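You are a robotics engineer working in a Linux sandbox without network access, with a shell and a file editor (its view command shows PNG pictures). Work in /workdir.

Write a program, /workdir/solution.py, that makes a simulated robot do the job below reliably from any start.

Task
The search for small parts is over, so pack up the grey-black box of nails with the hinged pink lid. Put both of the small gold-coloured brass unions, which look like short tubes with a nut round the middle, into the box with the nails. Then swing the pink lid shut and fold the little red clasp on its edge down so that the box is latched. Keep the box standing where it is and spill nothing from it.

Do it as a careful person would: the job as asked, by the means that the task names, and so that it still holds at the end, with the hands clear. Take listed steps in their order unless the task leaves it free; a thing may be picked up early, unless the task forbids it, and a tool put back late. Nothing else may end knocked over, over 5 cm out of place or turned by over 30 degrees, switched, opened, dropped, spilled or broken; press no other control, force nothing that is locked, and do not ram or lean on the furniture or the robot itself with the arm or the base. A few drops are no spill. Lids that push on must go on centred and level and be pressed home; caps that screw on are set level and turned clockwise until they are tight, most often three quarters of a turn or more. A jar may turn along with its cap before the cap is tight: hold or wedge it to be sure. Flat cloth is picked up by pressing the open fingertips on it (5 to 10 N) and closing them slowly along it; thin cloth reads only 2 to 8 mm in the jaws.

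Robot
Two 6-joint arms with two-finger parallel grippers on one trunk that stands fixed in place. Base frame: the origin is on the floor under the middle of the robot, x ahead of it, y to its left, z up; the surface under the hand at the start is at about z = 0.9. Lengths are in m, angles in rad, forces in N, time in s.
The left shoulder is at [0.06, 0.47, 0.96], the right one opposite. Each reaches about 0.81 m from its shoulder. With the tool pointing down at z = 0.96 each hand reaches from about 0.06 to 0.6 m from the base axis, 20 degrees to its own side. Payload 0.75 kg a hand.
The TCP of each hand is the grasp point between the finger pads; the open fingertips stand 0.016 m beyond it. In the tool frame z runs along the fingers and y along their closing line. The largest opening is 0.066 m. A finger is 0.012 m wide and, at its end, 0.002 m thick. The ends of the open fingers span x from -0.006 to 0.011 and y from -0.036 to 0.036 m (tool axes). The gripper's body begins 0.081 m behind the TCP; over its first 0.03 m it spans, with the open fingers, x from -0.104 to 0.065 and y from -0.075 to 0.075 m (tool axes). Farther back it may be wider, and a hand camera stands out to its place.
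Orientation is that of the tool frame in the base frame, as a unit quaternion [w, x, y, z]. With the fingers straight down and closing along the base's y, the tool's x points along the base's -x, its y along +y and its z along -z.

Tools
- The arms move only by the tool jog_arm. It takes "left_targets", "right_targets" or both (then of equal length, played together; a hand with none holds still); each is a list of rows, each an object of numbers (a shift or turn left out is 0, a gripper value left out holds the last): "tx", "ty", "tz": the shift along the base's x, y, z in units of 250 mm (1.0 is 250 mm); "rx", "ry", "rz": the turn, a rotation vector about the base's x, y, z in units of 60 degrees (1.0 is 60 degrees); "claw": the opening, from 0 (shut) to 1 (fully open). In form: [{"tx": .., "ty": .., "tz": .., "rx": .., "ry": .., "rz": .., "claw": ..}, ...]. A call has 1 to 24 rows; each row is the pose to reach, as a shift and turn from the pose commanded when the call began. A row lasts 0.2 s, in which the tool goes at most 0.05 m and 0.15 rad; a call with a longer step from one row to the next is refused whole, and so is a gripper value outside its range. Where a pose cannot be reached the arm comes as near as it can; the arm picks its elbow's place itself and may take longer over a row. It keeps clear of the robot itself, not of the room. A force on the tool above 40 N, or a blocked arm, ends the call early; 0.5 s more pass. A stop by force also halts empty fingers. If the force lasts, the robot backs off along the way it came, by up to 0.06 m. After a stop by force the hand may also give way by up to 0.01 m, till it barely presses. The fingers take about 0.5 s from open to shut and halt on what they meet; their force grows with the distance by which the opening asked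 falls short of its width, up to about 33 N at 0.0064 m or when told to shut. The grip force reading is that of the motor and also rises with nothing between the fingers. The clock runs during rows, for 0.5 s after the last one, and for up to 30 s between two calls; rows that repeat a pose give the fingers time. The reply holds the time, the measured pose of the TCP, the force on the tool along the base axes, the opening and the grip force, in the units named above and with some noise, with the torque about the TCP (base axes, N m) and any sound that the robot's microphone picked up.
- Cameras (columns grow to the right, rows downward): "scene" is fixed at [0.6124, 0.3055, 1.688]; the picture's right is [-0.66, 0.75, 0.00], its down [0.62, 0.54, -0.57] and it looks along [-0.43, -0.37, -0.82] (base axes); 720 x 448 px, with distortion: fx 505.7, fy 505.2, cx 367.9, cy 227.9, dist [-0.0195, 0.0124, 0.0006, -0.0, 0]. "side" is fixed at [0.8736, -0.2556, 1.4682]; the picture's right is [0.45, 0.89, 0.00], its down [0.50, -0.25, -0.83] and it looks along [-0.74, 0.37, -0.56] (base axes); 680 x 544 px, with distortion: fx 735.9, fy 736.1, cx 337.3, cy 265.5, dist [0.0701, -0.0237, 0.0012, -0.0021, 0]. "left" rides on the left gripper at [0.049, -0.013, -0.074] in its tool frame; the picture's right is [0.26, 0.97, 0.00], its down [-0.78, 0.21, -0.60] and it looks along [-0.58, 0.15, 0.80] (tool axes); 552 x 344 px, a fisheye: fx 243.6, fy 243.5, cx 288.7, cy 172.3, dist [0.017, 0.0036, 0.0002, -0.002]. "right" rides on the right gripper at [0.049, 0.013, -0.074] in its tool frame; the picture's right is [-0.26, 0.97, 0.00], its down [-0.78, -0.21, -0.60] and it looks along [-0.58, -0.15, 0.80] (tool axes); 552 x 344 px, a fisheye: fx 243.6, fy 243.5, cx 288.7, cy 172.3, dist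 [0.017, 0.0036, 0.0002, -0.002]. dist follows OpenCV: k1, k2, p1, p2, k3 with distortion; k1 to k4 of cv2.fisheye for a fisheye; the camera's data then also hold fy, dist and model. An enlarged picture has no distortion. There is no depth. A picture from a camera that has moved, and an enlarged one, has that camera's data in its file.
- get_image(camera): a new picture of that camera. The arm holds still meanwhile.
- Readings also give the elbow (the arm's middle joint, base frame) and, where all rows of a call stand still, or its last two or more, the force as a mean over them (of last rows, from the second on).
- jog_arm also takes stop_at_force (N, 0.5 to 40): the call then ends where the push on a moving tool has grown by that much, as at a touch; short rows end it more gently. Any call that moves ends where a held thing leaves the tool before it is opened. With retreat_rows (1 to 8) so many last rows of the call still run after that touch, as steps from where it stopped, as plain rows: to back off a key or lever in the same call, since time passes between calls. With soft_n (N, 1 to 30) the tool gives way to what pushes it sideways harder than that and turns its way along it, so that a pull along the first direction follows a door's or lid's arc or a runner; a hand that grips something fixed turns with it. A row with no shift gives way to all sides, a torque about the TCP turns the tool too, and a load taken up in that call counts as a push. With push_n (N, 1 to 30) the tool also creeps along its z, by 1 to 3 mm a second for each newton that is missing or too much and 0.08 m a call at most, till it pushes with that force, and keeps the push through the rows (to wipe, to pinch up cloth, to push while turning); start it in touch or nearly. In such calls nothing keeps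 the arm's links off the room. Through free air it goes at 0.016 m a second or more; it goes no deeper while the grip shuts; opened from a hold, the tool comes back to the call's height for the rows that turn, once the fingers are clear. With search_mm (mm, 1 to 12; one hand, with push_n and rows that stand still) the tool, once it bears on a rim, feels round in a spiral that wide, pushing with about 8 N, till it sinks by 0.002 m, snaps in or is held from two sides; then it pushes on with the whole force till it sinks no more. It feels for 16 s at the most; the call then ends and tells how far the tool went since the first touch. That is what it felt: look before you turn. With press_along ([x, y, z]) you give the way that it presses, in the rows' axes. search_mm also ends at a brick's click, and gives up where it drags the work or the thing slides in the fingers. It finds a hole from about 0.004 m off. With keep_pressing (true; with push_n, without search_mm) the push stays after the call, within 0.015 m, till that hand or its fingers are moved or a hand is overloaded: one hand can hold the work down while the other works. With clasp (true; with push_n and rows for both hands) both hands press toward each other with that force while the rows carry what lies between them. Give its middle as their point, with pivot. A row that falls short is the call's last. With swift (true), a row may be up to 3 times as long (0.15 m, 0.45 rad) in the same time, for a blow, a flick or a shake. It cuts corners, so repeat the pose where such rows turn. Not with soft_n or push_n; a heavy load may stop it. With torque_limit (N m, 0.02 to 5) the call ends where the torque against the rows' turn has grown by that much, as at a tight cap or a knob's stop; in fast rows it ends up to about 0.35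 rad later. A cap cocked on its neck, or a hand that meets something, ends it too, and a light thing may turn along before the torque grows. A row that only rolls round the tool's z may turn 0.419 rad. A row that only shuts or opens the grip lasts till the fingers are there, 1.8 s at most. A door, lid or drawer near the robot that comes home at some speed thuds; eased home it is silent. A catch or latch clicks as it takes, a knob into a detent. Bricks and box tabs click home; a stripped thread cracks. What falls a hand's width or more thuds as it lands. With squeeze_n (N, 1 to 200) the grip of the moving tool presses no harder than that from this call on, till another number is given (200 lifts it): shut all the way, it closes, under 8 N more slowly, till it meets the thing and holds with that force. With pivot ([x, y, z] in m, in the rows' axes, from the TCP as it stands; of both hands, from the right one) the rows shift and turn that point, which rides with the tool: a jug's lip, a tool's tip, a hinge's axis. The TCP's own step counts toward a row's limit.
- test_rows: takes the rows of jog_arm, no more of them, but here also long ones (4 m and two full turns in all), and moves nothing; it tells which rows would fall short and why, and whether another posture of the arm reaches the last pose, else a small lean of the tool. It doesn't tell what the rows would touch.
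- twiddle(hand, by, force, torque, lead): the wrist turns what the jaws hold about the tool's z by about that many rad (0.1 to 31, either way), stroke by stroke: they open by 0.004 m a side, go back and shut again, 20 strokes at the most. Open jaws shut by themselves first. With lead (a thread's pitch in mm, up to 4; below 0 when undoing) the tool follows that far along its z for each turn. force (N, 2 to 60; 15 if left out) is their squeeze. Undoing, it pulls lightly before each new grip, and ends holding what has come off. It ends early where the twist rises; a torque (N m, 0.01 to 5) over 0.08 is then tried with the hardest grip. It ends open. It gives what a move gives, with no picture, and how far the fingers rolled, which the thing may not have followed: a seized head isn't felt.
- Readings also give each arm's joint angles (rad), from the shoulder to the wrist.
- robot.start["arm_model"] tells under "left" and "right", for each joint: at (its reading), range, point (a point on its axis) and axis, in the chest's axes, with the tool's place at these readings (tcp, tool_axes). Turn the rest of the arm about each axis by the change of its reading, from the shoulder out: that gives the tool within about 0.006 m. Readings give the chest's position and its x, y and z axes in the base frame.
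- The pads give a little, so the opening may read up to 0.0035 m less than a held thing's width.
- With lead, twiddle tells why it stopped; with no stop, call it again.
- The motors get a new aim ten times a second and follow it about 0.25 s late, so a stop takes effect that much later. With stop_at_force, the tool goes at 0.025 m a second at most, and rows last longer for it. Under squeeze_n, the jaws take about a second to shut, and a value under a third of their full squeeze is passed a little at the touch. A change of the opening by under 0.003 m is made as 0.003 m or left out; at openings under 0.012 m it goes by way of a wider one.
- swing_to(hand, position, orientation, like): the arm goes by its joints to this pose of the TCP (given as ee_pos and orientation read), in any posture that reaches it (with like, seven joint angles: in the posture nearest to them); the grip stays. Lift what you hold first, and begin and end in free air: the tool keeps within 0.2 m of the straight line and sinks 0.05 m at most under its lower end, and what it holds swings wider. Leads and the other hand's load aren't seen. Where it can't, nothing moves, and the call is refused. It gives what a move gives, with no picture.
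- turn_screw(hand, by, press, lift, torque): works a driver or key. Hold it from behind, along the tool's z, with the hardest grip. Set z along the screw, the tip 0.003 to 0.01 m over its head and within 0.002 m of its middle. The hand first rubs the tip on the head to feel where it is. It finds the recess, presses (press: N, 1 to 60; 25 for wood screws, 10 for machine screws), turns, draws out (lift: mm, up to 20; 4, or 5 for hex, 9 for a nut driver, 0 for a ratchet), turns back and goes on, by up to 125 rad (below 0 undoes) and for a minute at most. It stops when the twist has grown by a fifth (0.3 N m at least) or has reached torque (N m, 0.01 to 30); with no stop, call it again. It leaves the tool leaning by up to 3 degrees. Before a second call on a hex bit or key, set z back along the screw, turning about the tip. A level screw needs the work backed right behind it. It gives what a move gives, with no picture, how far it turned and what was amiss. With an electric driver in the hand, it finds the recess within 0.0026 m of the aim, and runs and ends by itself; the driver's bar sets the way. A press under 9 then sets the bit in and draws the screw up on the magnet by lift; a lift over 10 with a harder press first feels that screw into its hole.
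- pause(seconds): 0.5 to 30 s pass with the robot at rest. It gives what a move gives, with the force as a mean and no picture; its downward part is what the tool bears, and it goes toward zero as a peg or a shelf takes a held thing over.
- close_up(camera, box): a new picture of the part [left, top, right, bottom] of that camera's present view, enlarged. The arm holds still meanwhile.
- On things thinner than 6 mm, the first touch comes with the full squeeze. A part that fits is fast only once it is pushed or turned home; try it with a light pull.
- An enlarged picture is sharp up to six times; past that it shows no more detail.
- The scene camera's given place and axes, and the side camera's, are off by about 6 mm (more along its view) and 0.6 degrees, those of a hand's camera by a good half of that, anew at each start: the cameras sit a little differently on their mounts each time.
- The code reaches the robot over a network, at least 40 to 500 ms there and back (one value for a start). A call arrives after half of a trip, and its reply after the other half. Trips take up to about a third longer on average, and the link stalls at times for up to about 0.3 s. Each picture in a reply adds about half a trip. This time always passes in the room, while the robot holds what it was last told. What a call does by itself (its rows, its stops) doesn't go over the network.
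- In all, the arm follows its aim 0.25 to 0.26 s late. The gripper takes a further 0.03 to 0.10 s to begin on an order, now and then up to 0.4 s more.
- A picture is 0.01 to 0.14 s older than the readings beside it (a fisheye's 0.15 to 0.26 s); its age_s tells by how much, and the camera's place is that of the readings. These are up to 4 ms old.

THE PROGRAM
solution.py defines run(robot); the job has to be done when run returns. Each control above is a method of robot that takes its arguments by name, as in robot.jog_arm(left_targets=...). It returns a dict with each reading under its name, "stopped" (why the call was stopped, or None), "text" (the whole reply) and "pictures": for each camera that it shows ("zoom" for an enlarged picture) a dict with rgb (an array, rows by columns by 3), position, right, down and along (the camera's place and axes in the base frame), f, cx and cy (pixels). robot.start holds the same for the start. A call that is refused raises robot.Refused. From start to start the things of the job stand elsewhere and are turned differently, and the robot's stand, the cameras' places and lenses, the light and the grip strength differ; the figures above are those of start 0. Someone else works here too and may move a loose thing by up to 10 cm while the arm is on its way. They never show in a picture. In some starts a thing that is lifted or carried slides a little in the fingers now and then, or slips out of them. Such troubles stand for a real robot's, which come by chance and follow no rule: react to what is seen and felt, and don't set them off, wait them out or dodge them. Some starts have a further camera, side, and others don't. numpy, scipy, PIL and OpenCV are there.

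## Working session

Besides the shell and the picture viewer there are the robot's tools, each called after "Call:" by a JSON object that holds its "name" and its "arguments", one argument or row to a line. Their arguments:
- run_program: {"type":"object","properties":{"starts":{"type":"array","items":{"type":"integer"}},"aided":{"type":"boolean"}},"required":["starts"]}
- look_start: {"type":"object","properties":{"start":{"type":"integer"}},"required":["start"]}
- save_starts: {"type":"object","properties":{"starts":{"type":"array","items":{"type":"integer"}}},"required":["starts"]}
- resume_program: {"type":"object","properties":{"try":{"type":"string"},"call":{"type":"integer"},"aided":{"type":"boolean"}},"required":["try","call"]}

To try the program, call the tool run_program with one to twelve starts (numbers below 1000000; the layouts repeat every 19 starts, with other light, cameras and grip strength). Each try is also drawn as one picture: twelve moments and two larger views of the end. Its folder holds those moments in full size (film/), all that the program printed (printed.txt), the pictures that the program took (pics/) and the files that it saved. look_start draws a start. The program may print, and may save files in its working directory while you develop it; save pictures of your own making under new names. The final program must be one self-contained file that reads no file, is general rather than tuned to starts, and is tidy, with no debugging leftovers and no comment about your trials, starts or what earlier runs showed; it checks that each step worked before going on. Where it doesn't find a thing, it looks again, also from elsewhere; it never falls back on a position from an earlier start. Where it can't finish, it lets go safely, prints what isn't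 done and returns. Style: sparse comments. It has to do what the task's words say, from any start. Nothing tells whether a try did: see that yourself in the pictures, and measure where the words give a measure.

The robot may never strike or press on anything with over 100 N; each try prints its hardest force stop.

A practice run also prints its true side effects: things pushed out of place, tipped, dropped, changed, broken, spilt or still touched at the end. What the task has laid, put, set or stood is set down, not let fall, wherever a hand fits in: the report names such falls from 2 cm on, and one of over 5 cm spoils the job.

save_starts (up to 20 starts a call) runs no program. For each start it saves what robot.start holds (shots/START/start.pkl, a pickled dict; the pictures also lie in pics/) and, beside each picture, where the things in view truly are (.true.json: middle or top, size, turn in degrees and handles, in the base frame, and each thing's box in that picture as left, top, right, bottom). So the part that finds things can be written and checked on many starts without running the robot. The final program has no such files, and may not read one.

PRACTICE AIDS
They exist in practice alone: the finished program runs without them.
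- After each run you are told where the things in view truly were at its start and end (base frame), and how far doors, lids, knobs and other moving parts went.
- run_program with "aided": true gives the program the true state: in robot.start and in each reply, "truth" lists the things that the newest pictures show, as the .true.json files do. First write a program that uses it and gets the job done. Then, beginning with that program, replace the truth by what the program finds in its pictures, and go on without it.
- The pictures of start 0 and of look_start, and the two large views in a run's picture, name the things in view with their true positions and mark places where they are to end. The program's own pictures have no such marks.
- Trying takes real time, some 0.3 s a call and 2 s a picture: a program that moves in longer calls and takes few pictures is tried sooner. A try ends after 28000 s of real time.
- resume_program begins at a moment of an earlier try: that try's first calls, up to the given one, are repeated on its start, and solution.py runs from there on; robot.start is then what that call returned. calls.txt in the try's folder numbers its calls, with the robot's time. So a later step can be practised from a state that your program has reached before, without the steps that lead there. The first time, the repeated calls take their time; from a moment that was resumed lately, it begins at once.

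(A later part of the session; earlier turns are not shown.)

```bash
cd /workdir; cat > summ.py <<'E'
import json,glob,pickle,numpy as np,sys
for s in map(int,sys.argv[1:]):
    d=pickle.load(open(f'shots/{s}/start.pkl','rb'))
    th={}
    for f in glob.glob(f'shots/{s}/pics/*.true.json'):
        for t in json.load(open(f))['things']:
            th[(t['name'],tuple(t['centre']))]=t
    print('---',s,list(d['pictures']),'L',d['left_ee_pos'],'R',d['right_ee_pos'],'sh',d['arm_model']['left']['point'][1],d['chest position'],'cam',d['pictures']['scene']['position'],d['pictures']['scene']['rgb'].shape)
    for (n,c),t in sorted(th.items()):
        if n=='rusty nail':continue
        print('  ',{k:v for k,v in t.items() if k not in('box','moves')})
    nails=np.array([c for (n,c) in th if n=='rusty nail']); print('   nails',len(nails),nails.mean(0).round(3))
E
python3 summ.py $(seq 0 19)
```

```text
--- 0 ['scene', 'right', 'left', 'side'] L [0.271, 0.104, 1.1334] R [0.2629, -0.1224, 1.1557] sh [0.06, 0.47, 0.0] [0.0, 0.0, 0.9599] cam [0.6124 0.3055 1.688 ] (448, 720, 3)
   {'name': 'brass union', 'centre': [0.323, -0.183, 0.906], 'size': [0.024, 0.014, 0.012], 'yaw': 96.0, 'tilt': 0, 'foot_top_z': [0.9, 0.912]}
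   {'name': 'brass union', 'centre': [0.422, 0.201, 0.906], 'size': [0.024, 0.014, 0.012], 'yaw': 118.0, 'tilt': 0, 'foot_top_z': [0.9, 0.912]}
   {'name': 'nail box', 'centre': [0.359, -0.03, 0.917], 'size': [0.205, 0.091, 0.034], 'yaw': -90.0, 'tilt': 0, 'foot_top_z': [0.9, 0.934]}
   {'name': 'nail box clasp', 'centre': [0.507, -0.03, 0.953], 'handles': [[0.515, -0.03, 0.96]], 'axis': [0.0, 1.0, 0.0], 'pivot': [0.496, -0.03, 0.948], 'now': 60.0, 'shut_open': [0.0, 60.0]}
   {'name': 'nail box lid', 'centre': [0.454, -0.03, 0.935], 'handles': [[0.497, -0.062, 0.95]], 'axis': [0.0, 1.0, 0.0], 'pivot': [0.406, -0.03, 0.935], 'now': 166.0, 'shut_open': [0.0, 166.0]}
   nails 11 [0.347 0.03  0.911]
--- 1 ['scene', 'right', 'left', 'side'] L [0.281, 0.0749, 1.1326] R [0.2614, -0.1266, 1.1339] sh [0.06, 0.47, 0.0] [0.0001, -0.0, 0.9599] cam [ 0.9313 -0.1917  1.4471] (448, 720, 3)
   {'name': 'brass union', 'centre': [0.351, -0.216, 0.906], 'size': [0.024, 0.014, 0.012], 'yaw': 177.0, 'tilt': 0, 'foot_top_z': [0.9, 0.912]}
   {'name': 'brass union', 'centre': [0.385, 0.223, 0.906], 'size': [0.024, 0.014, 0.012], 'yaw': -132.0, 'tilt': 0, 'foot_top_z': [0.9, 0.912]}
   {'name': 'nail box', 'centre': [0.359, -0.03, 0.917], 'size': [0.205, 0.091, 0.034], 'yaw': -90.0, 'tilt': 0, 'foot_top_z': [0.9, 0.934]}
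   {'name': 'nail box clasp', 'centre': [0.507, -0.03, 0.953], 'handles': [[0.515, -0.03, 0.96]], 'axis': [0.0, 1.0, 0.0], 'pivot': [0.496, -0.03, 0.948], 'now': 60.0, 'shut_open': [0.0, 60.0]}
   {'name': 'nail box lid', 'centre': [0.454, -0.03, 0.935], 'handles': [[0.497, -0.062, 0.95]], 'axis': [0.0, 1.0, 0.0], 'pivot': [0.406, -0.03, 0.935], 'now': 166.0, 'shut_open': [0.0, 166.0]}
   nails 11 [0.347 0.03  0.911]
--- 2 ['scene', 'right', 'left', 'side'] L [0.2731, 0.0988, 1.133] R [0.2652, -0.1178, 1.1337] sh [0.06, 0.47, 0.0] [0.0001, 0.0001, 0.9602] cam [ 0.8894 -0.2662  1.5122] (448, 720, 3)
   {'name': 'brass union', 'centre': [0.33, 0.119, 0.906], 'size': [0.024, 0.014, 0.012], 'yaw': -164.0, 'tilt': 0, 'foot_top_z': [0.9, 0.912]}
   {'name': 'brass union', 'centre': [0.463, -0.224, 0.906], 'size': [0.024, 0.014, 0.012], 'yaw': -179.0, 'tilt': 0, 'foot_top_z': [0.9, 0.912]}
   {'name': 'nail box', 'centre': [0.359, -0.03, 0.917], 'size': [0.205, 0.091, 0.034], 'yaw': -90.0, 'tilt': 0, 'foot_top_z': [0.9, 0.934]}
   {'name': 'nail box clasp', 'centre': [0.507, -0.03, 0.953], 'handles': [[0.515, -0.03, 0.96]], 'axis': [0.0, 1.0, 0.0], 'pivot': [0.496, -0.03, 0.948], 'now': 60.0, 'shut_open': [0.0, 60.0]}
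   {'name': 'nail box lid', 'centre': [0.454, -0.03, 0.935], 'handles': [[0.497, -0.062, 0.95]], 'axis': [0.0, 1.0, 0.0], 'pivot': [0.406, -0.03, 0.935], 'now': 166.0, 'shut_open': [0.0, 166.0]}
   nails 11 [ 0.343 -0.025  0.911]
--- 3 ['scene', 'right', 'left', 'side'] L [0.2773, 0.0866, 1.1334] R [0.2643, -0.1185, 1.1335] sh [0.06, 0.47, 0.0] [0.0001, 0.0001, 0.9598] cam [0.7211 0.2286 1.6622] (448, 720, 3)
   {'name': 'brass union', 'centre': [0.324, -0.199, 0.906], 'size': [0.024, 0.014, 0.012], 'yaw': -114.0, 'tilt': 0, 'foot_top_z': [0.9, 0.912]}
   {'name': 'brass union', 'centre': [0.476, 0.153, 0.906], 'size': [0.024, 0.014, 0.012], 'yaw': 37.0, 'tilt': 0, 'foot_top_z': [0.9, 0.912]}
   {'name': 'nail box', 'centre': [0.359, -0.03, 0.917], 'size': [0.205, 0.091, 0.034], 'yaw': -90.0, 'tilt': 0, 'foot_top_z': [0.9, 0.934]}
   {'name': 'nail box clasp', 'centre': [0.507, -0.03, 0.953], 'handles': [[0.515, -0.03, 0.96]], 'axis': [0.0, 1.0, 0.0], 'pivot': [0.496, -0.03, 0.948], 'now': 60.0, 'shut_open': [0.0, 60.0]}
   {'name': 'nail box lid', 'centre': [0.454, -0.03, 0.935], 'handles': [[0.497, -0.062, 0.95]], 'axis': [0.0, 1.0, 0.0], 'pivot': [0.406, -0.03, 0.935], 'now': 166.0, 'shut_open': [0.0, 166.0]}
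   nails 11 [ 0.342 -0.002  0.911]
--- 4 ['scene', 'right', 'left', 'side'] L [0.2835, 0.0641, 1.1324] R [0.3087, -0.1736, 1.1343] sh [0.06, 0.47, 0.0] [0.0001, 0.0, 0.9601] cam [0.874  0.4003 1.4677] (448, 720, 3)
   {'name': 'brass union', 'centre': [0.403, -0.255, 0.906], 'size': [0.024, 0.014, 0.012], 'yaw': -116.0, 'tilt': 0, 'foot_top_z': [0.9, 0.912]}
   {'name': 'brass union', 'centre': [0.434, 0.201, 0.906], 'size': [0.024, 0.014, 0.012], 'yaw': -63.0, 'tilt': 0, 'foot_top_z': [0.9, 0.912]}
   {'name': 'nail box', 'centre': [0.408, -0.08, 0.917], 'size': [0.205, 0.091, 0.034], 'yaw': -90.0, 'tilt': 0, 'foot_top_z': [0.9, 0.934]}
   {'name': 'nail box clasp', 'centre': [0.557, -0.08, 0.953], 'handles': [[0.565, -0.08, 0.96]], 'axis': [0.0, 1.0, 0.0], 'pivot': [0.546, -0.08, 0.948], 'now': 60.0, 'shut_open': [0.0, 60.0]}
   {'name': 'nail box lid', 'centre': [0.504, -0.08, 0.935], 'handles': [[0.547, -0.112, 0.95]], 'axis': [0.0, 1.0, 0.0], 'pivot': [0.456, -0.08, 0.935], 'now': 166.0, 'shut_open': [0.0, 166.0]}
   nails 11 [ 0.401 -0.141  0.909]
--- 5 ['scene', 'right', 'left', 'side'] L [0.2702, 0.1056, 1.1335] R [0.2616, -0.1253, 1.1339] sh [0.06, 0.47, 0.0] [-0.0001, 0.0001, 0.9599] cam [0.4123 0.4687 1.6536] (448, 720, 3)
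   {'name': 'brass union', 'centre': [0.276, 0.144, 0.906], 'size': [0.024, 0.014, 0.012], 'yaw': -33.0, 'tilt': 0, 'foot_top_z': [0.9, 0.912]}
   {'name': 'brass union', 'centre': [0.411, -0.196, 0.906], 'size': [0.024, 0.014, 0.012], 'yaw': -94.0, 'tilt': 0, 'foot_top_z': [0.9, 0.912]}
   {'name': 'nail box', 'centre': [0.359, -0.03, 0.917], 'size': [0.205, 0.091, 0.034], 'yaw': -90.0, 'tilt': 0, 'foot_top_z': [0.9, 0.934]}
   {'name': 'nail box clasp', 'centre': [0.507, -0.03, 0.953], 'handles': [[0.515, -0.03, 0.96]], 'axis': [0.0, 1.0, 0.0], 'pivot': [0.496, -0.03, 0.948], 'now': 60.0, 'shut_open': [0.0, 60.0]}
   {'name': 'nail box lid', 'centre': [0.454, -0.03, 0.935], 'handles': [[0.497, -0.062, 0.95]], 'axis': [0.0, 1.0, 0.0], 'pivot': [0.406, -0.03, 0.935], 'now': 166.0, 'shut_open': [0.0, 166.0]}
   nails 11 [ 0.346 -0.068  0.91 ]
--- 6 ['scene', 'right', 'left', 'side'] L [0.2762, 0.0897, 1.1322] R [0.2688, -0.1094, 1.1333] sh [0.06, 0.47, 0.0] [-0.0, 0.0002, 0.9601] cam [ 0.922  -0.0554  1.5058] (448, 720, 3)
   {'name': 'brass union', 'centre': [0.292, 0.22, 0.906], 'size': [0.024, 0.014, 0.012], 'yaw': 113.0, 'tilt': 0, 'foot_top_z': [0.9, 0.912]}
   {'name': 'brass union', 'centre': [0.318, -0.181, 0.906], 'size': [0.024, 0.014, 0.012], 'yaw': 15.0, 'tilt': 0, 'foot_top_z': [0.9, 0.912]}
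   {'name': 'nail box', 'centre': [0.359, -0.03, 0.917], 'size': [0.205, 0.091, 0.034], 'yaw': -90.0, 'tilt': 0, 'foot_top_z': [0.9, 0.934]}
   {'name': 'nail box clasp', 'centre': [0.507, -0.03, 0.953], 'handles': [[0.515, -0.03, 0.96]], 'axis': [0.0, 1.0, 0.0], 'pivot': [0.496, -0.03, 0.948], 'now': 60.0, 'shut_open': [0.0, 60.0]}
   {'name': 'nail box lid', 'centre': [0.454, -0.03, 0.935], 'handles': [[0.497, -0.062, 0.95]], 'axis': [0.0, 1.0, 0.0], 'pivot': [0.406, -0.03, 0.935], 'now': 166.0, 'shut_open': [0.0, 166.0]}
   nails 11 [ 0.345 -0.046  0.911]
--- 7 ['scene', 'right', 'left', 'side'] L [0.2725, 0.1006, 1.1332] R [0.3081, -0.1745, 1.1338] sh [0.06, 0.47, 0.0] [-0.0001, 0.0001, 0.9601] cam [ 0.8991 -0.3475  1.4902] (448, 720, 3)
   {'name': 'brass union', 'centre': [0.459, 0.125, 0.906], 'size': [0.024, 0.014, 0.012], 'yaw': 20.0, 'tilt': 0, 'foot_top_z': [0.9, 0.912]}
   {'name': 'brass union', 'centre': [0.496, -0.213, 0.906], 'size': [0.024, 0.014, 0.012], 'yaw': 62.0, 'tilt': 0, 'foot_top_z': [0.9, 0.912]}
   {'name': 'nail box', 'centre': [0.359, -0.03, 0.917], 'size': [0.205, 0.091, 0.034], 'yaw': -90.0, 'tilt': 0, 'foot_top_z': [0.9, 0.934]}
   {'name': 'nail box clasp', 'centre': [0.507, -0.03, 0.953], 'handles': [[0.515, -0.03, 0.96]], 'axis': [0.0, 1.0, 0.0], 'pivot': [0.496, -0.03, 0.948], 'now': 60.0, 'shut_open': [0.0, 60.0]}
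   {'name': 'nail box lid', 'centre': [0.454, -0.03, 0.935], 'handles': [[0.497, -0.062, 0.95]], 'axis': [0.0, 1.0, 0.0], 'pivot': [0.406, -0.03, 0.935], 'now': 166.0, 'shut_open': [0.0, 166.0]}
   nails 11 [ 0.346 -0.004  0.912]
--- 8 ['scene', 'right', 'left', 'side'] L [0.2879, 0.0482, 1.1314] R [0.304, -0.1822, 1.1342] sh [0.06, 0.47, 0.0] [-0.0, -0.0001, 0.9601] cam [0.846  0.1893 1.5159] (448, 720, 3)
   {'name': 'brass union', 'centre': [0.295, 0.067, 0.906], 'size': [0.024, 0.014, 0.012], 'yaw': 93.0, 'tilt': 0, 'foot_top_z': [0.9, 0.912]}
   {'name': 'brass union', 'centre': [0.367, -0.244, 0.906], 'size': [0.024, 0.014, 0.012], 'yaw': 104.0, 'tilt': 0, 'foot_top_z': [0.9, 0.912]}
   {'name': 'nail box', 'centre': [0.358, -0.08, 0.917], 'size': [0.205, 0.091, 0.034], 'yaw': -90.0, 'tilt': 0, 'foot_top_z': [0.9, 0.934]}
   {'name': 'nail box clasp', 'centre': [0.507, -0.08, 0.953], 'handles': [[0.515, -0.08, 0.96]], 'axis': [0.0, 1.0, 0.0], 'pivot': [0.496, -0.08, 0.948], 'now': 60.0, 'shut_open': [0.0, 60.0]}
   {'name': 'nail box lid', 'centre': [0.454, -0.08, 0.935], 'handles': [[0.497, -0.112, 0.95]], 'axis': [0.0, 1.0, 0.0], 'pivot': [0.406, -0.08, 0.935], 'now': 166.0, 'shut_open': [0.0, 166.0]}
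   nails 11 [ 0.348 -0.108  0.911]
--- 9 ['scene', 'right', 'left', 'side'] L [0.2799, 0.0772, 1.1334] R [0.2941, -0.1972, 1.1346] sh [0.06, 0.47, 0.0] [-0.0, -0.0002, 0.9601] cam [ 0.9236 -0.1052  1.5761] (448, 720, 3)
   {'name': 'brass union', 'centre': [0.335, 0.156, 0.906], 'size': [0.024, 0.014, 0.012], 'yaw': 113.0, 'tilt': 0, 'foot_top_z': [0.9, 0.912]}
   {'name': 'brass union', 'centre': [0.381, -0.324, 0.906], 'size': [0.024, 0.014, 0.012], 'yaw': 123.0, 'tilt': 0, 'foot_top_z': [0.9, 0.912]}
   {'name': 'nail box', 'centre': [0.359, -0.03, 0.917], 'size': [0.205, 0.091, 0.034], 'yaw': -90.0, 'tilt': 0, 'foot_top_z': [0.9, 0.934]}
   {'name': 'nail box clasp', 'centre': [0.507, -0.03, 0.953], 'handles': [[0.515, -0.03, 0.96]], 'axis': [0.0, 1.0, 0.0], 'pivot': [0.496, -0.03, 0.948], 'now': 60.0, 'shut_open': [0.0, 60.0]}
   {'name': 'nail box lid', 'centre': [0.454, -0.03, 0.935], 'handles': [[0.497, -0.062, 0.95]], 'axis': [0.0, 1.0, 0.0], 'pivot': [0.406, -0.03, 0.935], 'now': 166.0, 'shut_open': [0.0, 166.0]}
   nails 11 [0.347 0.03  0.911]
--- 10 ['scene', 'right', 'left', 'side'] L [0.3006, 0.4705, 1.1585] R [0.3074, -0.1766, 1.1341] sh [0.06, 0.47, 0.0] [-0.0, -0.0, 0.9601] cam [0.7436 0.6668 1.6383] (448, 720, 3)
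   {'name': 'brass union', 'centre': [0.463, -0.251, 0.906], 'size': [0.024, 0.014, 0.012], 'yaw': 51.0, 'tilt': 0, 'foot_top_z': [0.9, 0.912]}
   {'name': 'brass union', 'centre': [0.556, 0.176, 0.906], 'size': [0.024, 0.014, 0.012], 'yaw': 77.0, 'tilt': 0, 'foot_top_z': [0.9, 0.912]}
   {'name': 'nail box', 'centre': [0.408, -0.08, 0.917], 'size': [0.205, 0.091, 0.034], 'yaw': -90.0, 'tilt': 0, 'foot_top_z': [0.9, 0.934]}
   {'name': 'nail box clasp', 'centre': [0.557, -0.08, 0.953], 'handles': [[0.565, -0.08, 0.96]], 'axis': [0.0, 1.0, 0.0], 'pivot': [0.546, -0.08, 0.948], 'now': 60.0, 'shut_open': [0.0, 60.0]}
   {'name': 'nail box lid', 'centre': [0.504, -0.08, 0.935], 'handles': [[0.547, -0.112, 0.95]], 'axis': [0.0, 1.0, 0.0], 'pivot': [0.456, -0.08, 0.935], 'now': 166.0, 'shut_open': [0.0, 166.0]}
   nails 11 [ 0.401 -0.141  0.909]
--- 11 ['scene', 'right', 'left', 'side'] L [0.2762, 0.0882, 1.1336] R [0.2937, -0.1981, 1.1664] sh [0.06, 0.47, 0.0] [-0.0002, -0.0002, 0.96] cam [0.7211 0.1507 1.6907] (448, 720, 3)
   {'name': 'brass union', 'centre': [0.285, -0.256, 0.906], 'size': [0.024, 0.014, 0.012], 'yaw': -83.0, 'tilt': 0, 'foot_top_z': [0.9, 0.912]}
   {'name': 'brass union', 'centre': [0.414, 0.192, 0.906], 'size': [0.024, 0.014, 0.012], 'yaw': 29.0, 'tilt': 0, 'foot_top_z': [0.9, 0.912]}
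   {'name': 'nail box', 'centre': [0.359, -0.03, 0.917], 'size': [0.205, 0.091, 0.034], 'yaw': -90.0, 'tilt': 0, 'foot_top_z': [0.9, 0.934]}
   {'name': 'nail box clasp', 'centre': [0.507, -0.03, 0.953], 'handles': [[0.515, -0.03, 0.96]], 'axis': [0.0, 1.0, 0.0], 'pivot': [0.496, -0.03, 0.948], 'now': 60.0, 'shut_open': [0.0, 60.0]}
   {'name': 'nail box lid', 'centre': [0.454, -0.03, 0.935], 'handles': [[0.497, -0.062, 0.95]], 'axis': [0.0, 1.0, 0.0], 'pivot': [0.406, -0.03, 0.935], 'now': 166.0, 'shut_open': [0.0, 166.0]}
   nails 11 [0.347 0.03  0.911]
--- 12 ['scene', 'right', 'left', 'side'] L [0.3004, 0.4696, 1.1582] R [0.2902, -0.2025, 1.1345] sh [0.06, 0.47, 0.0] [-0.0, 0.0001, 0.9601] cam [0.2477 0.6273 1.806 ] (448, 720, 3)
   {'name': 'brass union', 'centre': [0.276, 0.006, 0.906], 'size': [0.024, 0.014, 0.012], 'yaw': 150.0, 'tilt': 0, 'foot_top_z': [0.9, 0.912]}
   {'name': 'brass union', 'centre': [0.407, -0.321, 0.906], 'size': [0.024, 0.014, 0.012], 'yaw': 112.0, 'tilt': 0, 'foot_top_z': [0.9, 0.912]}
   {'name': 'nail box', 'centre': [0.359, -0.08, 0.917], 'size': [0.205, 0.091, 0.034], 'yaw': -90.0, 'tilt': 0, 'foot_top_z': [0.9, 0.934]}
   {'name': 'nail box clasp', 'centre': [0.507, -0.08, 0.953], 'handles': [[0.515, -0.08, 0.96]], 'axis': [0.0, 1.0, 0.0], 'pivot': [0.496, -0.08, 0.948], 'now': 60.0, 'shut_open': [0.0, 60.0]}
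   {'name': 'nail box lid', 'centre': [0.454, -0.08, 0.935], 'handles': [[0.497, -0.112, 0.95]], 'axis': [0.0, 1.0, 0.0], 'pivot': [0.406, -0.08, 0.935], 'now': 166.0, 'shut_open': [0.0, 166.0]}
   nails 11 [ 0.351 -0.141  0.909]
--- 13 ['scene', 'right', 'left', 'side'] L [0.278, 0.0843, 1.1323] R [0.3026, -0.1843, 1.1346] sh [0.06, 0.47, 0.0] [-0.0001, -0.0001, 0.9599] cam [ 0.7069 -0.3971  1.6061] (448, 720, 3)
   {'name': 'brass union', 'centre': [0.335, -0.252, 0.906], 'size': [0.024, 0.014, 0.012], 'yaw': -120.0, 'tilt': 0, 'foot_top_z': [0.9, 0.912]}
   {'name': 'brass union', 'centre': [0.43, 0.174, 0.906], 'size': [0.024, 0.014, 0.012], 'yaw': 4.0, 'tilt': 0, 'foot_top_z': [0.9, 0.912]}
   {'name': 'nail box', 'centre': [0.359, -0.03, 0.917], 'size': [0.205, 0.091, 0.034], 'yaw': -90.0, 'tilt': 0, 'foot_top_z': [0.9, 0.934]}
   {'name': 'nail box clasp', 'centre': [0.507, -0.03, 0.953], 'handles': [[0.515, -0.03, 0.96]], 'axis': [0.0, 1.0, 0.0], 'pivot': [0.496, -0.03, 0.948], 'now': 60.0, 'shut_open': [0.0, 60.0]}
   {'name': 'nail box lid', 'centre': [0.454, -0.03, 0.935], 'handles': [[0.497, -0.062, 0.95]], 'axis': [0.0, 1.0, 0.0], 'pivot': [0.406, -0.03, 0.935], 'now': 166.0, 'shut_open': [0.0, 166.0]}
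   nails 11 [0.345 0.007 0.911]
--- 14 ['scene', 'right', 'left', 'side'] L [0.2804, 0.0768, 1.1329] R [0.2654, -0.1162, 1.1334] sh [0.06, 0.47, 0.0] [0.0, 0.0, 0.9601] cam [0.9365 0.2456 1.9335] (448, 720, 3)
   {'name': 'brass union', 'centre': [0.283, -0.197, 0.906], 'size': [0.024, 0.014, 0.012], 'yaw': -155.0, 'tilt': 0, 'foot_top_z': [0.9, 0.912]}
   {'name': 'brass union', 'centre': [0.444, 0.167, 0.906], 'size': [0.024, 0.014, 0.012], 'yaw': 166.0, 'tilt': 0, 'foot_top_z': [0.9, 0.912]}
   {'name': 'nail box', 'centre': [0.359, -0.03, 0.917], 'size': [0.205, 0.091, 0.034], 'yaw': -90.0, 'tilt': 0, 'foot_top_z': [0.9, 0.934]}
   {'name': 'nail box clasp', 'centre': [0.507, -0.03, 0.953], 'handles': [[0.515, -0.03, 0.96]], 'axis': [0.0, 1.0, 0.0], 'pivot': [0.496, -0.03, 0.948], 'now': 60.0, 'shut_open': [0.0, 60.0]}
   {'name': 'nail box lid', 'centre': [0.454, -0.03, 0.935], 'handles': [[0.497, -0.062, 0.95]], 'axis': [0.0, 1.0, 0.0], 'pivot': [0.406, -0.03, 0.935], 'now': 166.0, 'shut_open': [0.0, 166.0]}
   nails 11 [0.344 0.009 0.911]
--- 15 ['scene', 'right', 'left', 'side'] L [0.273, 0.0996, 1.133] R [0.2982, -0.1917, 1.1341] sh [0.06, 0.47, 0.0] [-0.0, 0.0002, 0.96] cam [0.834  0.3112 1.5086] (448, 720, 3)
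   {'name': 'brass union', 'centre': [0.487, 0.133, 0.906], 'size': [0.024, 0.014, 0.012], 'yaw': -164.0, 'tilt': 0, 'foot_top_z': [0.9, 0.912]}
   {'name': 'brass union', 'centre': [0.506, -0.137, 0.906], 'size': [0.024, 0.014, 0.012], 'yaw': 111.0, 'tilt': 0, 'foot_top_z': [0.9, 0.912]}
   {'name': 'nail box', 'centre': [0.359, -0.03, 0.917], 'size': [0.205, 0.091, 0.034], 'yaw': -90.0, 'tilt': 0, 'foot_top_z': [0.9, 0.934]}
   {'name': 'nail box clasp', 'centre': [0.507, -0.03, 0.953], 'handles': [[0.515, -0.03, 0.96]], 'axis': [0.0, 1.0, 0.0], 'pivot': [0.496, -0.03, 0.948], 'now': 60.0, 'shut_open': [0.0, 60.0]}
   {'name': 'nail box lid', 'centre': [0.454, -0.03, 0.935], 'handles': [[0.497, -0.062, 0.95]], 'axis': [0.0, 1.0, 0.0], 'pivot': [0.406, -0.03, 0.935], 'now': 166.0, 'shut_open': [0.0, 166.0]}
   nails 11 [0.347 0.018 0.911]
--- 16 ['scene', 'right', 'left', 'side'] L [0.3002, 0.4702, 1.1585] R [0.2964, -0.1944, 1.134] sh [0.06, 0.47, 0.0] [0.0, 0.0001, 0.9601] cam [0.9242 0.5302 1.6022] (448, 720, 3)
   {'name': 'brass union', 'centre': [0.445, 0.083, 0.906], 'size': [0.024, 0.014, 0.012], 'yaw': -166.0, 'tilt': 0, 'foot_top_z': [0.9, 0.912]}
   {'name': 'brass union', 'centre': [0.453, -0.233, 0.906], 'size': [0.024, 0.014, 0.012], 'yaw': -126.0, 'tilt': 0, 'foot_top_z': [0.9, 0.912]}
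   {'name': 'nail box', 'centre': [0.409, -0.08, 0.917], 'size': [0.205, 0.091, 0.034], 'yaw': -90.0, 'tilt': 0, 'foot_top_z': [0.9, 0.934]}
   {'name': 'nail box clasp', 'centre': [0.557, -0.08, 0.953], 'handles': [[0.565, -0.08, 0.96]], 'axis': [0.0, 1.0, 0.0], 'pivot': [0.546, -0.08, 0.948], 'now': 60.0, 'shut_open': [0.0, 60.0]}
   {'name': 'nail box lid', 'centre': [0.504, -0.08, 0.935], 'handles': [[0.547, -0.112, 0.95]], 'axis': [0.0, 1.0, 0.0], 'pivot': [0.456, -0.08, 0.935], 'now': 166.0, 'shut_open': [0.0, 166.0]}
   nails 11 [ 0.4   -0.14   0.909]
--- 17 ['scene', 'right', 'left', 'side'] L [0.2781, 0.0838, 1.1335] R [0.2587, -0.131, 1.1334] sh [0.06, 0.47, 0.0] [0.0, 0.0002, 0.9599] cam [ 0.8675 -0.0115  1.623 ] (448, 720, 3)
   {'name': 'brass union', 'centre': [0.276, 0.191, 0.906], 'size': [0.024, 0.014, 0.012], 'yaw': 67.0, 'tilt': 0, 'foot_top_z': [0.9, 0.912]}
   {'name': 'brass union', 'centre': [0.381, -0.269, 0.906], 'size': [0.024, 0.014, 0.012], 'yaw': -112.0, 'tilt': 0, 'foot_top_z': [0.9, 0.912]}
   {'name': 'nail box', 'centre': [0.359, -0.03, 0.917], 'size': [0.205, 0.091, 0.034], 'yaw': -90.0, 'tilt': 0, 'foot_top_z': [0.9, 0.934]}
   {'name': 'nail box clasp', 'centre': [0.507, -0.03, 0.953], 'handles': [[0.515, -0.03, 0.96]], 'axis': [0.0, 1.0, 0.0], 'pivot': [0.496, -0.03, 0.948], 'now': 60.0, 'shut_open': [0.0, 60.0]}
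   {'name': 'nail box lid', 'centre': [0.454, -0.03, 0.935], 'handles': [[0.497, -0.062, 0.95]], 'axis': [0.0, 1.0, 0.0], 'pivot': [0.406, -0.03, 0.935], 'now': 166.0, 'shut_open': [0.0, 166.0]}
   nails 11 [0.347 0.03  0.911]
--- 18 ['scene', 'right', 'left', 'side'] L [0.2817, 0.0712, 1.1325] R [0.2859, -0.2081, 1.1343] sh [0.06, 0.47, 0.0] [0.0001, -0.0002, 0.9599] cam [0.6494 0.5283 1.992 ] (448, 720, 3)
   {'name': 'brass union', 'centre': [0.441, -0.314, 0.906], 'size': [0.024, 0.014, 0.012], 'yaw': -34.0, 'tilt': 0, 'foot_top_z': [0.9, 0.912]}
   {'name': 'brass union', 'centre': [0.543, 0.136, 0.906], 'size': [0.024, 0.014, 0.012], 'yaw': 24.0, 'tilt': 0, 'foot_top_z': [0.9, 0.912]}
   {'name': 'nail box', 'centre': [0.409, -0.08, 0.917], 'size': [0.205, 0.091, 0.034], 'yaw': -90.0, 'tilt': 0, 'foot_top_z': [0.9, 0.934]}
   {'name': 'nail box clasp', 'centre': [0.557, -0.08, 0.953], 'handles': [[0.565, -0.08, 0.96]], 'axis': [0.0, 1.0, 0.0], 'pivot': [0.546, -0.08, 0.948], 'now': 60.0, 'shut_open': [0.0, 60.0]}
   {'name': 'nail box lid', 'centre': [0.504, -0.08, 0.935], 'handles': [[0.547, -0.112, 0.95]], 'axis': [0.0, 1.0, 0.0], 'pivot': [0.456, -0.08, 0.935], 'now': 166.0, 'shut_open': [0.0, 166.0]}
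   nails 11 [ 0.394 -0.107  0.91 ]
--- 19 ['scene', 'right', 'left', 'side'] L [0.281, 0.0741, 1.1328] R [0.2646, -0.119, 1.1556] sh [0.06, 0.47, 0.0] [-0.0003, 0.0001, 0.96] cam [0.8437 0.2153 1.542 ] (448, 720, 3)
   {'name': 'brass union', 'centre': [0.323, -0.183, 0.906], 'size': [0.024, 0.014, 0.012], 'yaw': 96.0, 'tilt': 0, 'foot_top_z': [0.9, 0.912]}
   {'name': 'brass union', 'centre': [0.422, 0.201, 0.906], 'size': [0.024, 0.014, 0.012], 'yaw': 118.0, 'tilt': 0, 'foot_top_z': [0.9, 0.912]}
   {'name': 'nail box', 'centre': [0.359, -0.03, 0.917], 'size': [0.205, 0.091, 0.034], 'yaw': -90.0, 'tilt': 0, 'foot_top_z': [0.9, 0.934]}
   {'name': 'nail box clasp', 'centre': [0.507, -0.03, 0.953], 'handles': [[0.515, -0.03, 0.96]], 'axis': [0.0, 1.0, 0.0], 'pivot': [0.496, -0.03, 0.948], 'now': 60.0, 'shut_open': [0.0, 60.0]}
   {'name': 'nail box lid', 'centre': [0.454, -0.03, 0.935], 'handles': [[0.497, -0.062, 0.95]], 'axis': [0.0, 1.0, 0.0], 'pivot': [0.406, -0.03, 0.935], 'now': 166.0, 'shut_open': [0.0, 166.0]}
   nails 11 [0.347 0.03  0.911]
```

```bash
cd /workdir; mkdir -p v; cat > mont.py <<'E'
import sys,cv2,numpy as np
def mont(files,out,cols,w):
    ims=[]
    for f in files:
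        im=cv2.imread(f) if isinstance(f,str) else f
        if im is None: continue
        h=int(im.shape[0]*w/im.shape[1]); im=cv2.resize(im,(w,h),interpolation=cv2.INTER_AREA if w<im.shape[1] else cv2.INTER_CUBIC)
        if isinstance(f,str): cv2.putText(im,f[-28:],(3,14),0,0.45,(0,255,255),1)
        ims.append(im)
    H=max(i.shape[0] for i in ims)
    ims=[np.pad(i,((0,H-i.shape[0]),(0,0),(0,0))) for i in ims]
    while len(ims)%cols: ims.append(np.zeros_like(ims[0]))
    cv2.imwrite(out,np.vstack([np.hstack(ims[i:i+cols]) for i in range(0,len(ims),cols)]))
if __name__=='__main__':
    mont(sys.argv[4:],sys.argv[1],int(sys.argv[2]),int(sys.argv[3]))
E
python3 mont.py v/a.png 3 660 $(for i in $(seq 0 8); do echo shots/$i/pics/000_scene.png; done); python3 mont.py v/b.png 3 660 $(for i in $(seq 9 19); do echo shots/$i/pics/000_scene.png; done)
```

```text
(no output)
```

View /workdir/v/a.png

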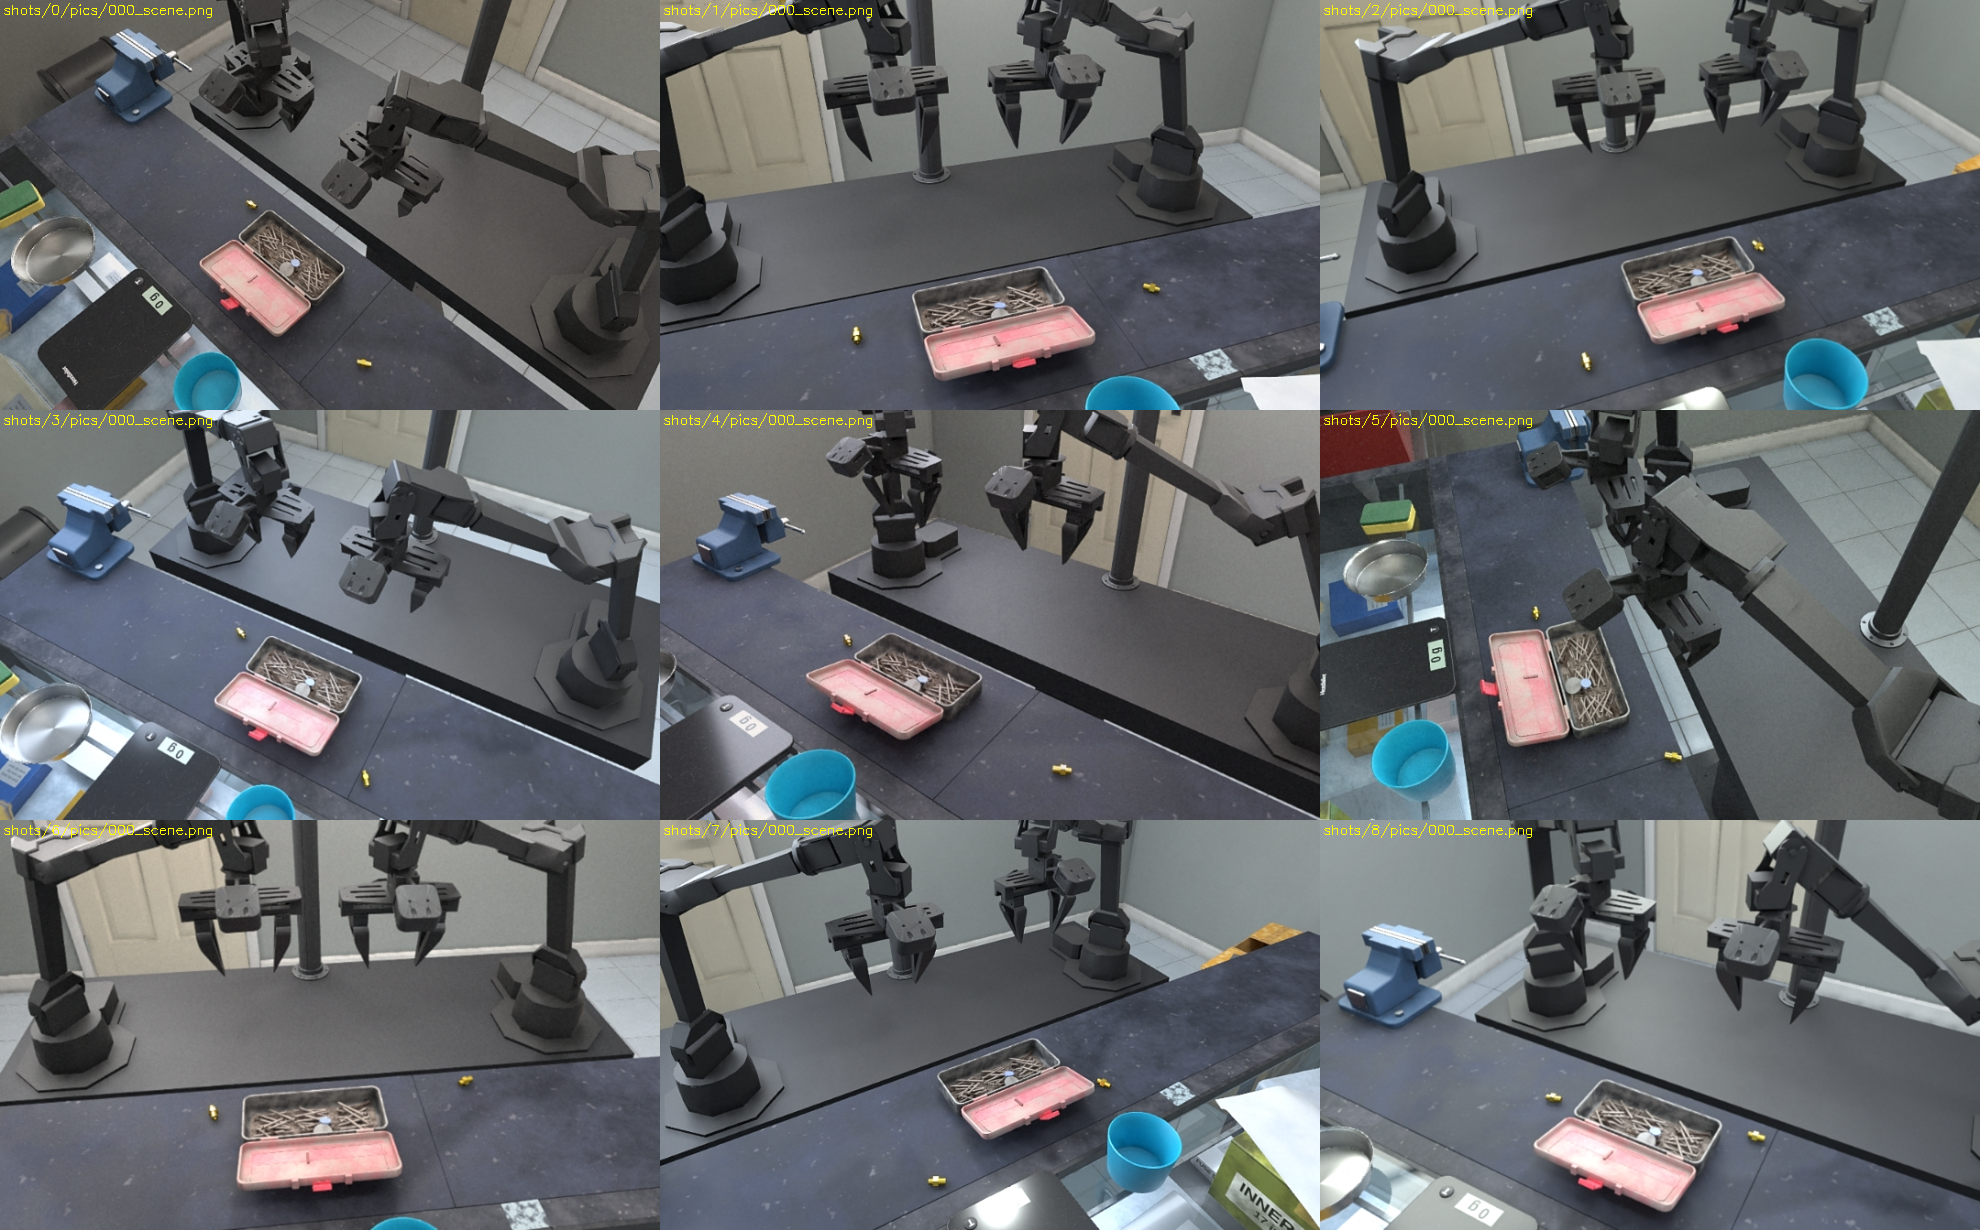

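View /workdir/v/b.png

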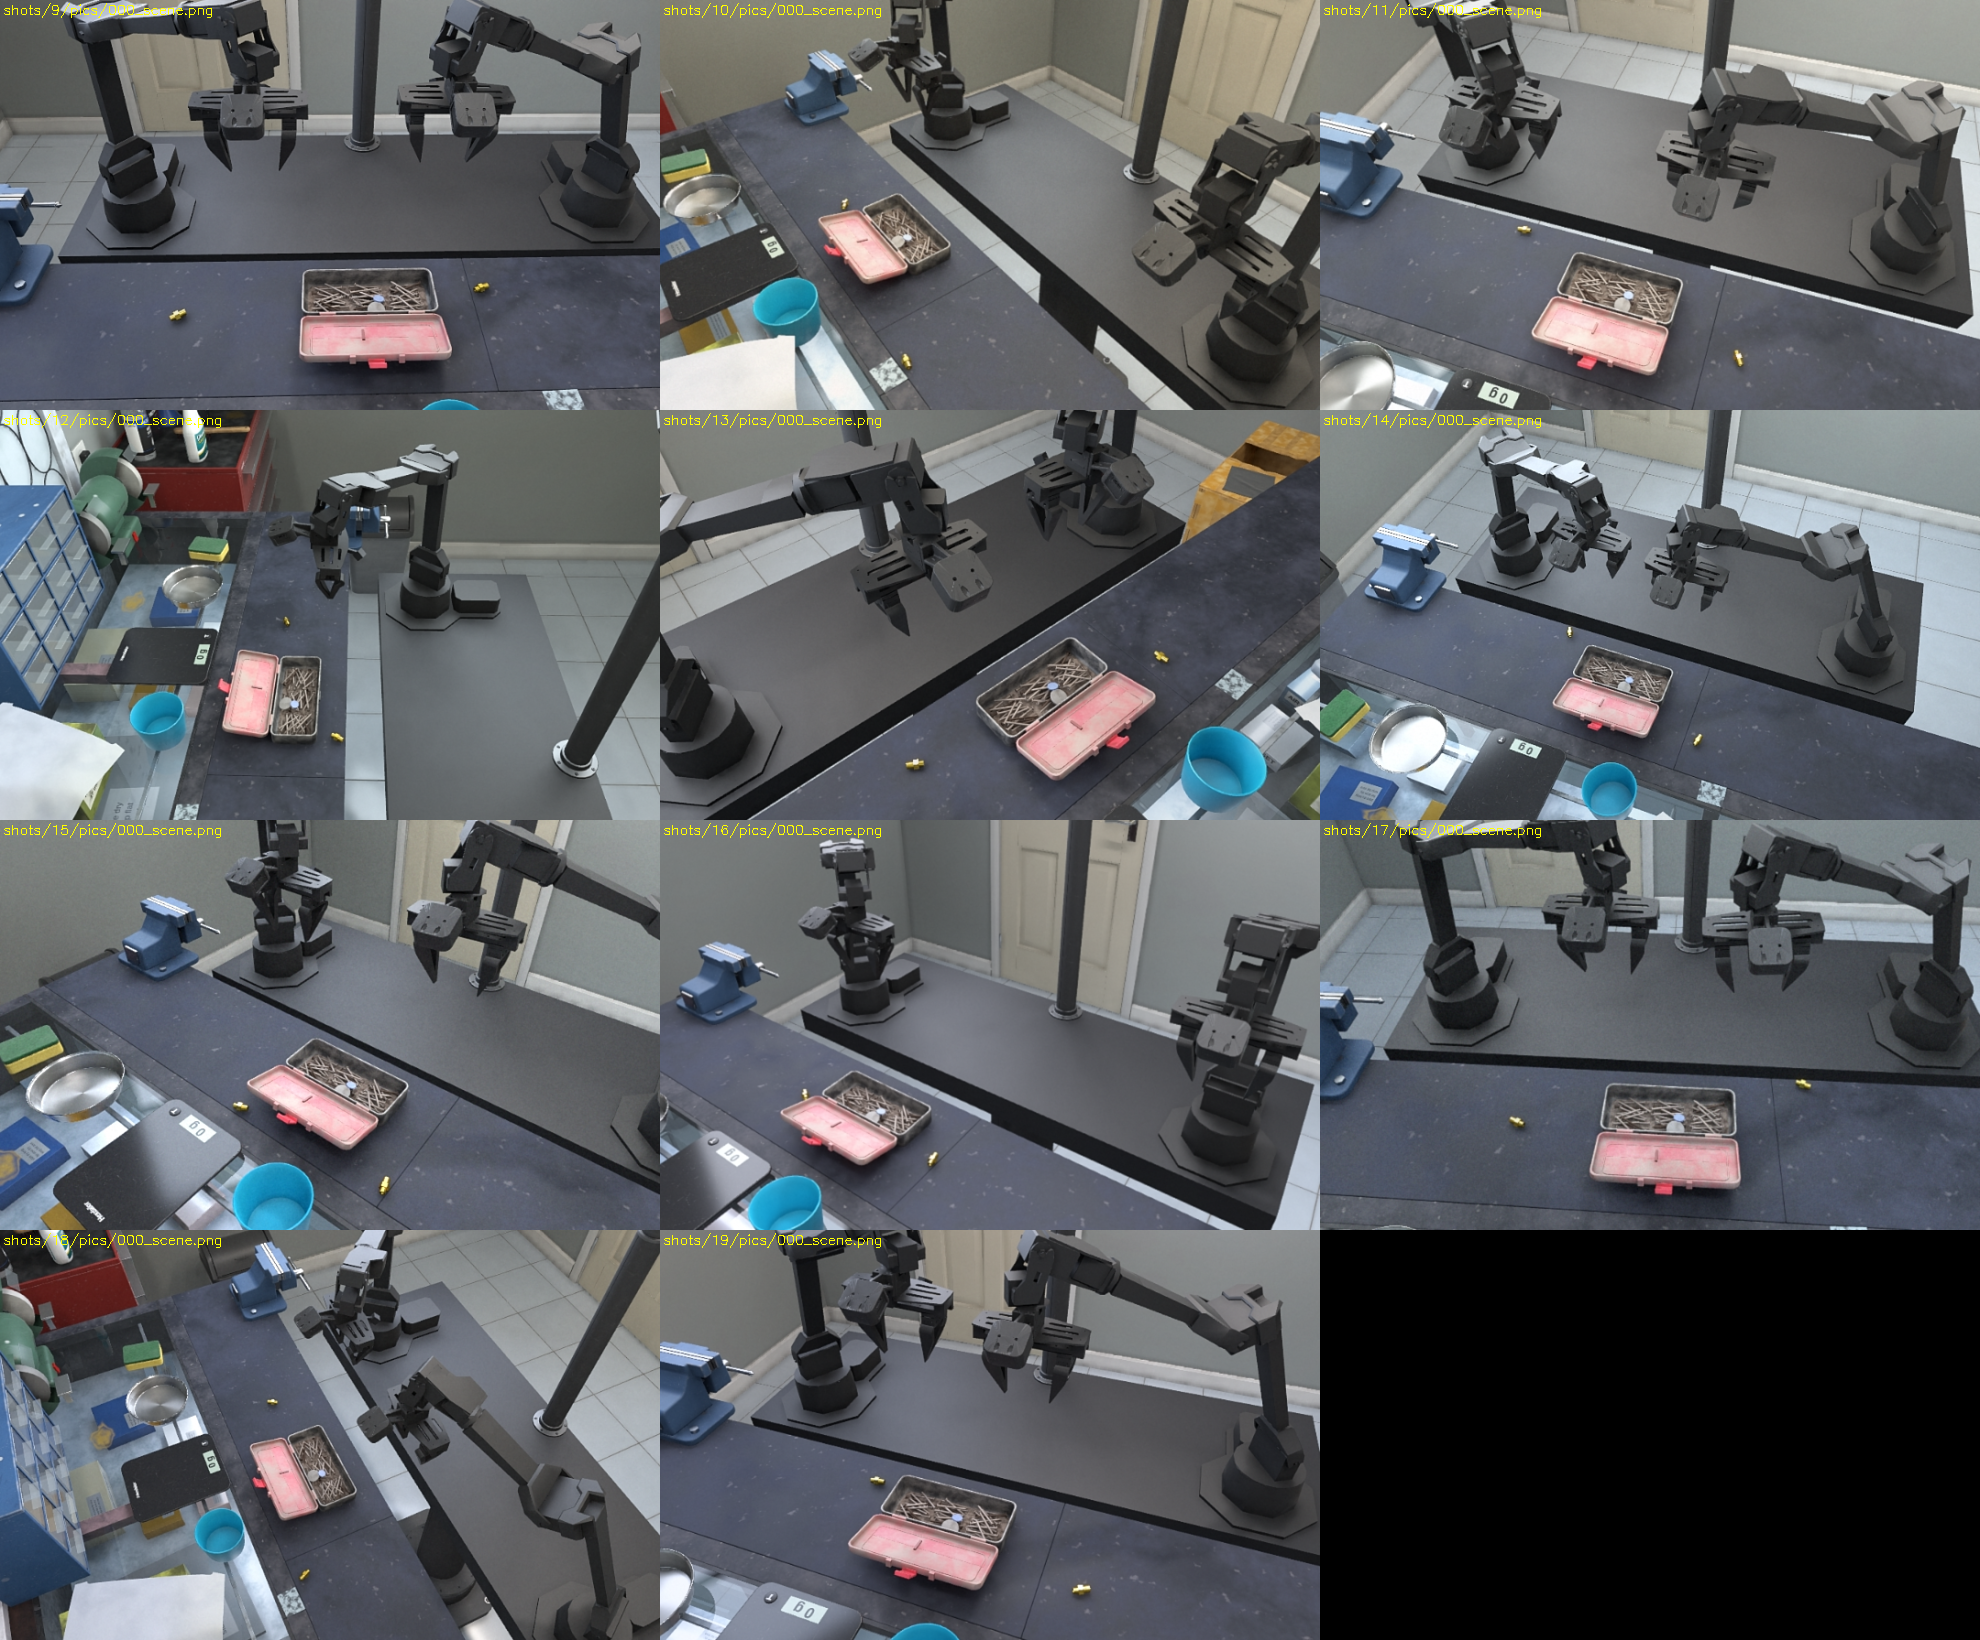

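```bash
cd /workdir; cat > solution.py <<'E'
import numpy as np, pickle
from PIL import Image
def run(robot):
    print(robot.start.get('truth'))
    print([m for m in dir(robot) if not m.startswith('_')])
    r=robot.close_up(camera='scene',box=[205,220,385,380]); print(r['text']); print({k:v for k,v in r['pictures']['zoom'].items() if k!='rgb'}, r['pictures']['zoom']['rgb'].shape, list(r['pictures']))
    r=robot.close_up(camera='side',box=[195,335,485,540])
    r=robot.close_up(camera='side',box=[330,450,440,530])
    r=robot.close_up(camera='right',box=[290,60,470,220]); print({k:v for k,v in r['pictures']['zoom'].items() if k!='rgb'}, r['pictures']['zoom']['rgb'].shape)
    r=robot.close_up(camera='right',box=[240,75,295,125])
    r=robot.jog_arm(right_targets=[{'tx':0.1*i} for i in range(1,6)]+[{'tx':0.5}]*2)
    print(r['text'], list(r['pictures']), [k for k in r])
    r=robot.get_image(camera='right'); print(r['text'], list(r['pictures']))
    r=robot.test_rows(right_targets=[{'tx':1.5,'tz':-0.8},{'tx':1.0,'tz':-0.8,'ry':-1}]); print(r)
E
```

```text
(no output)
```

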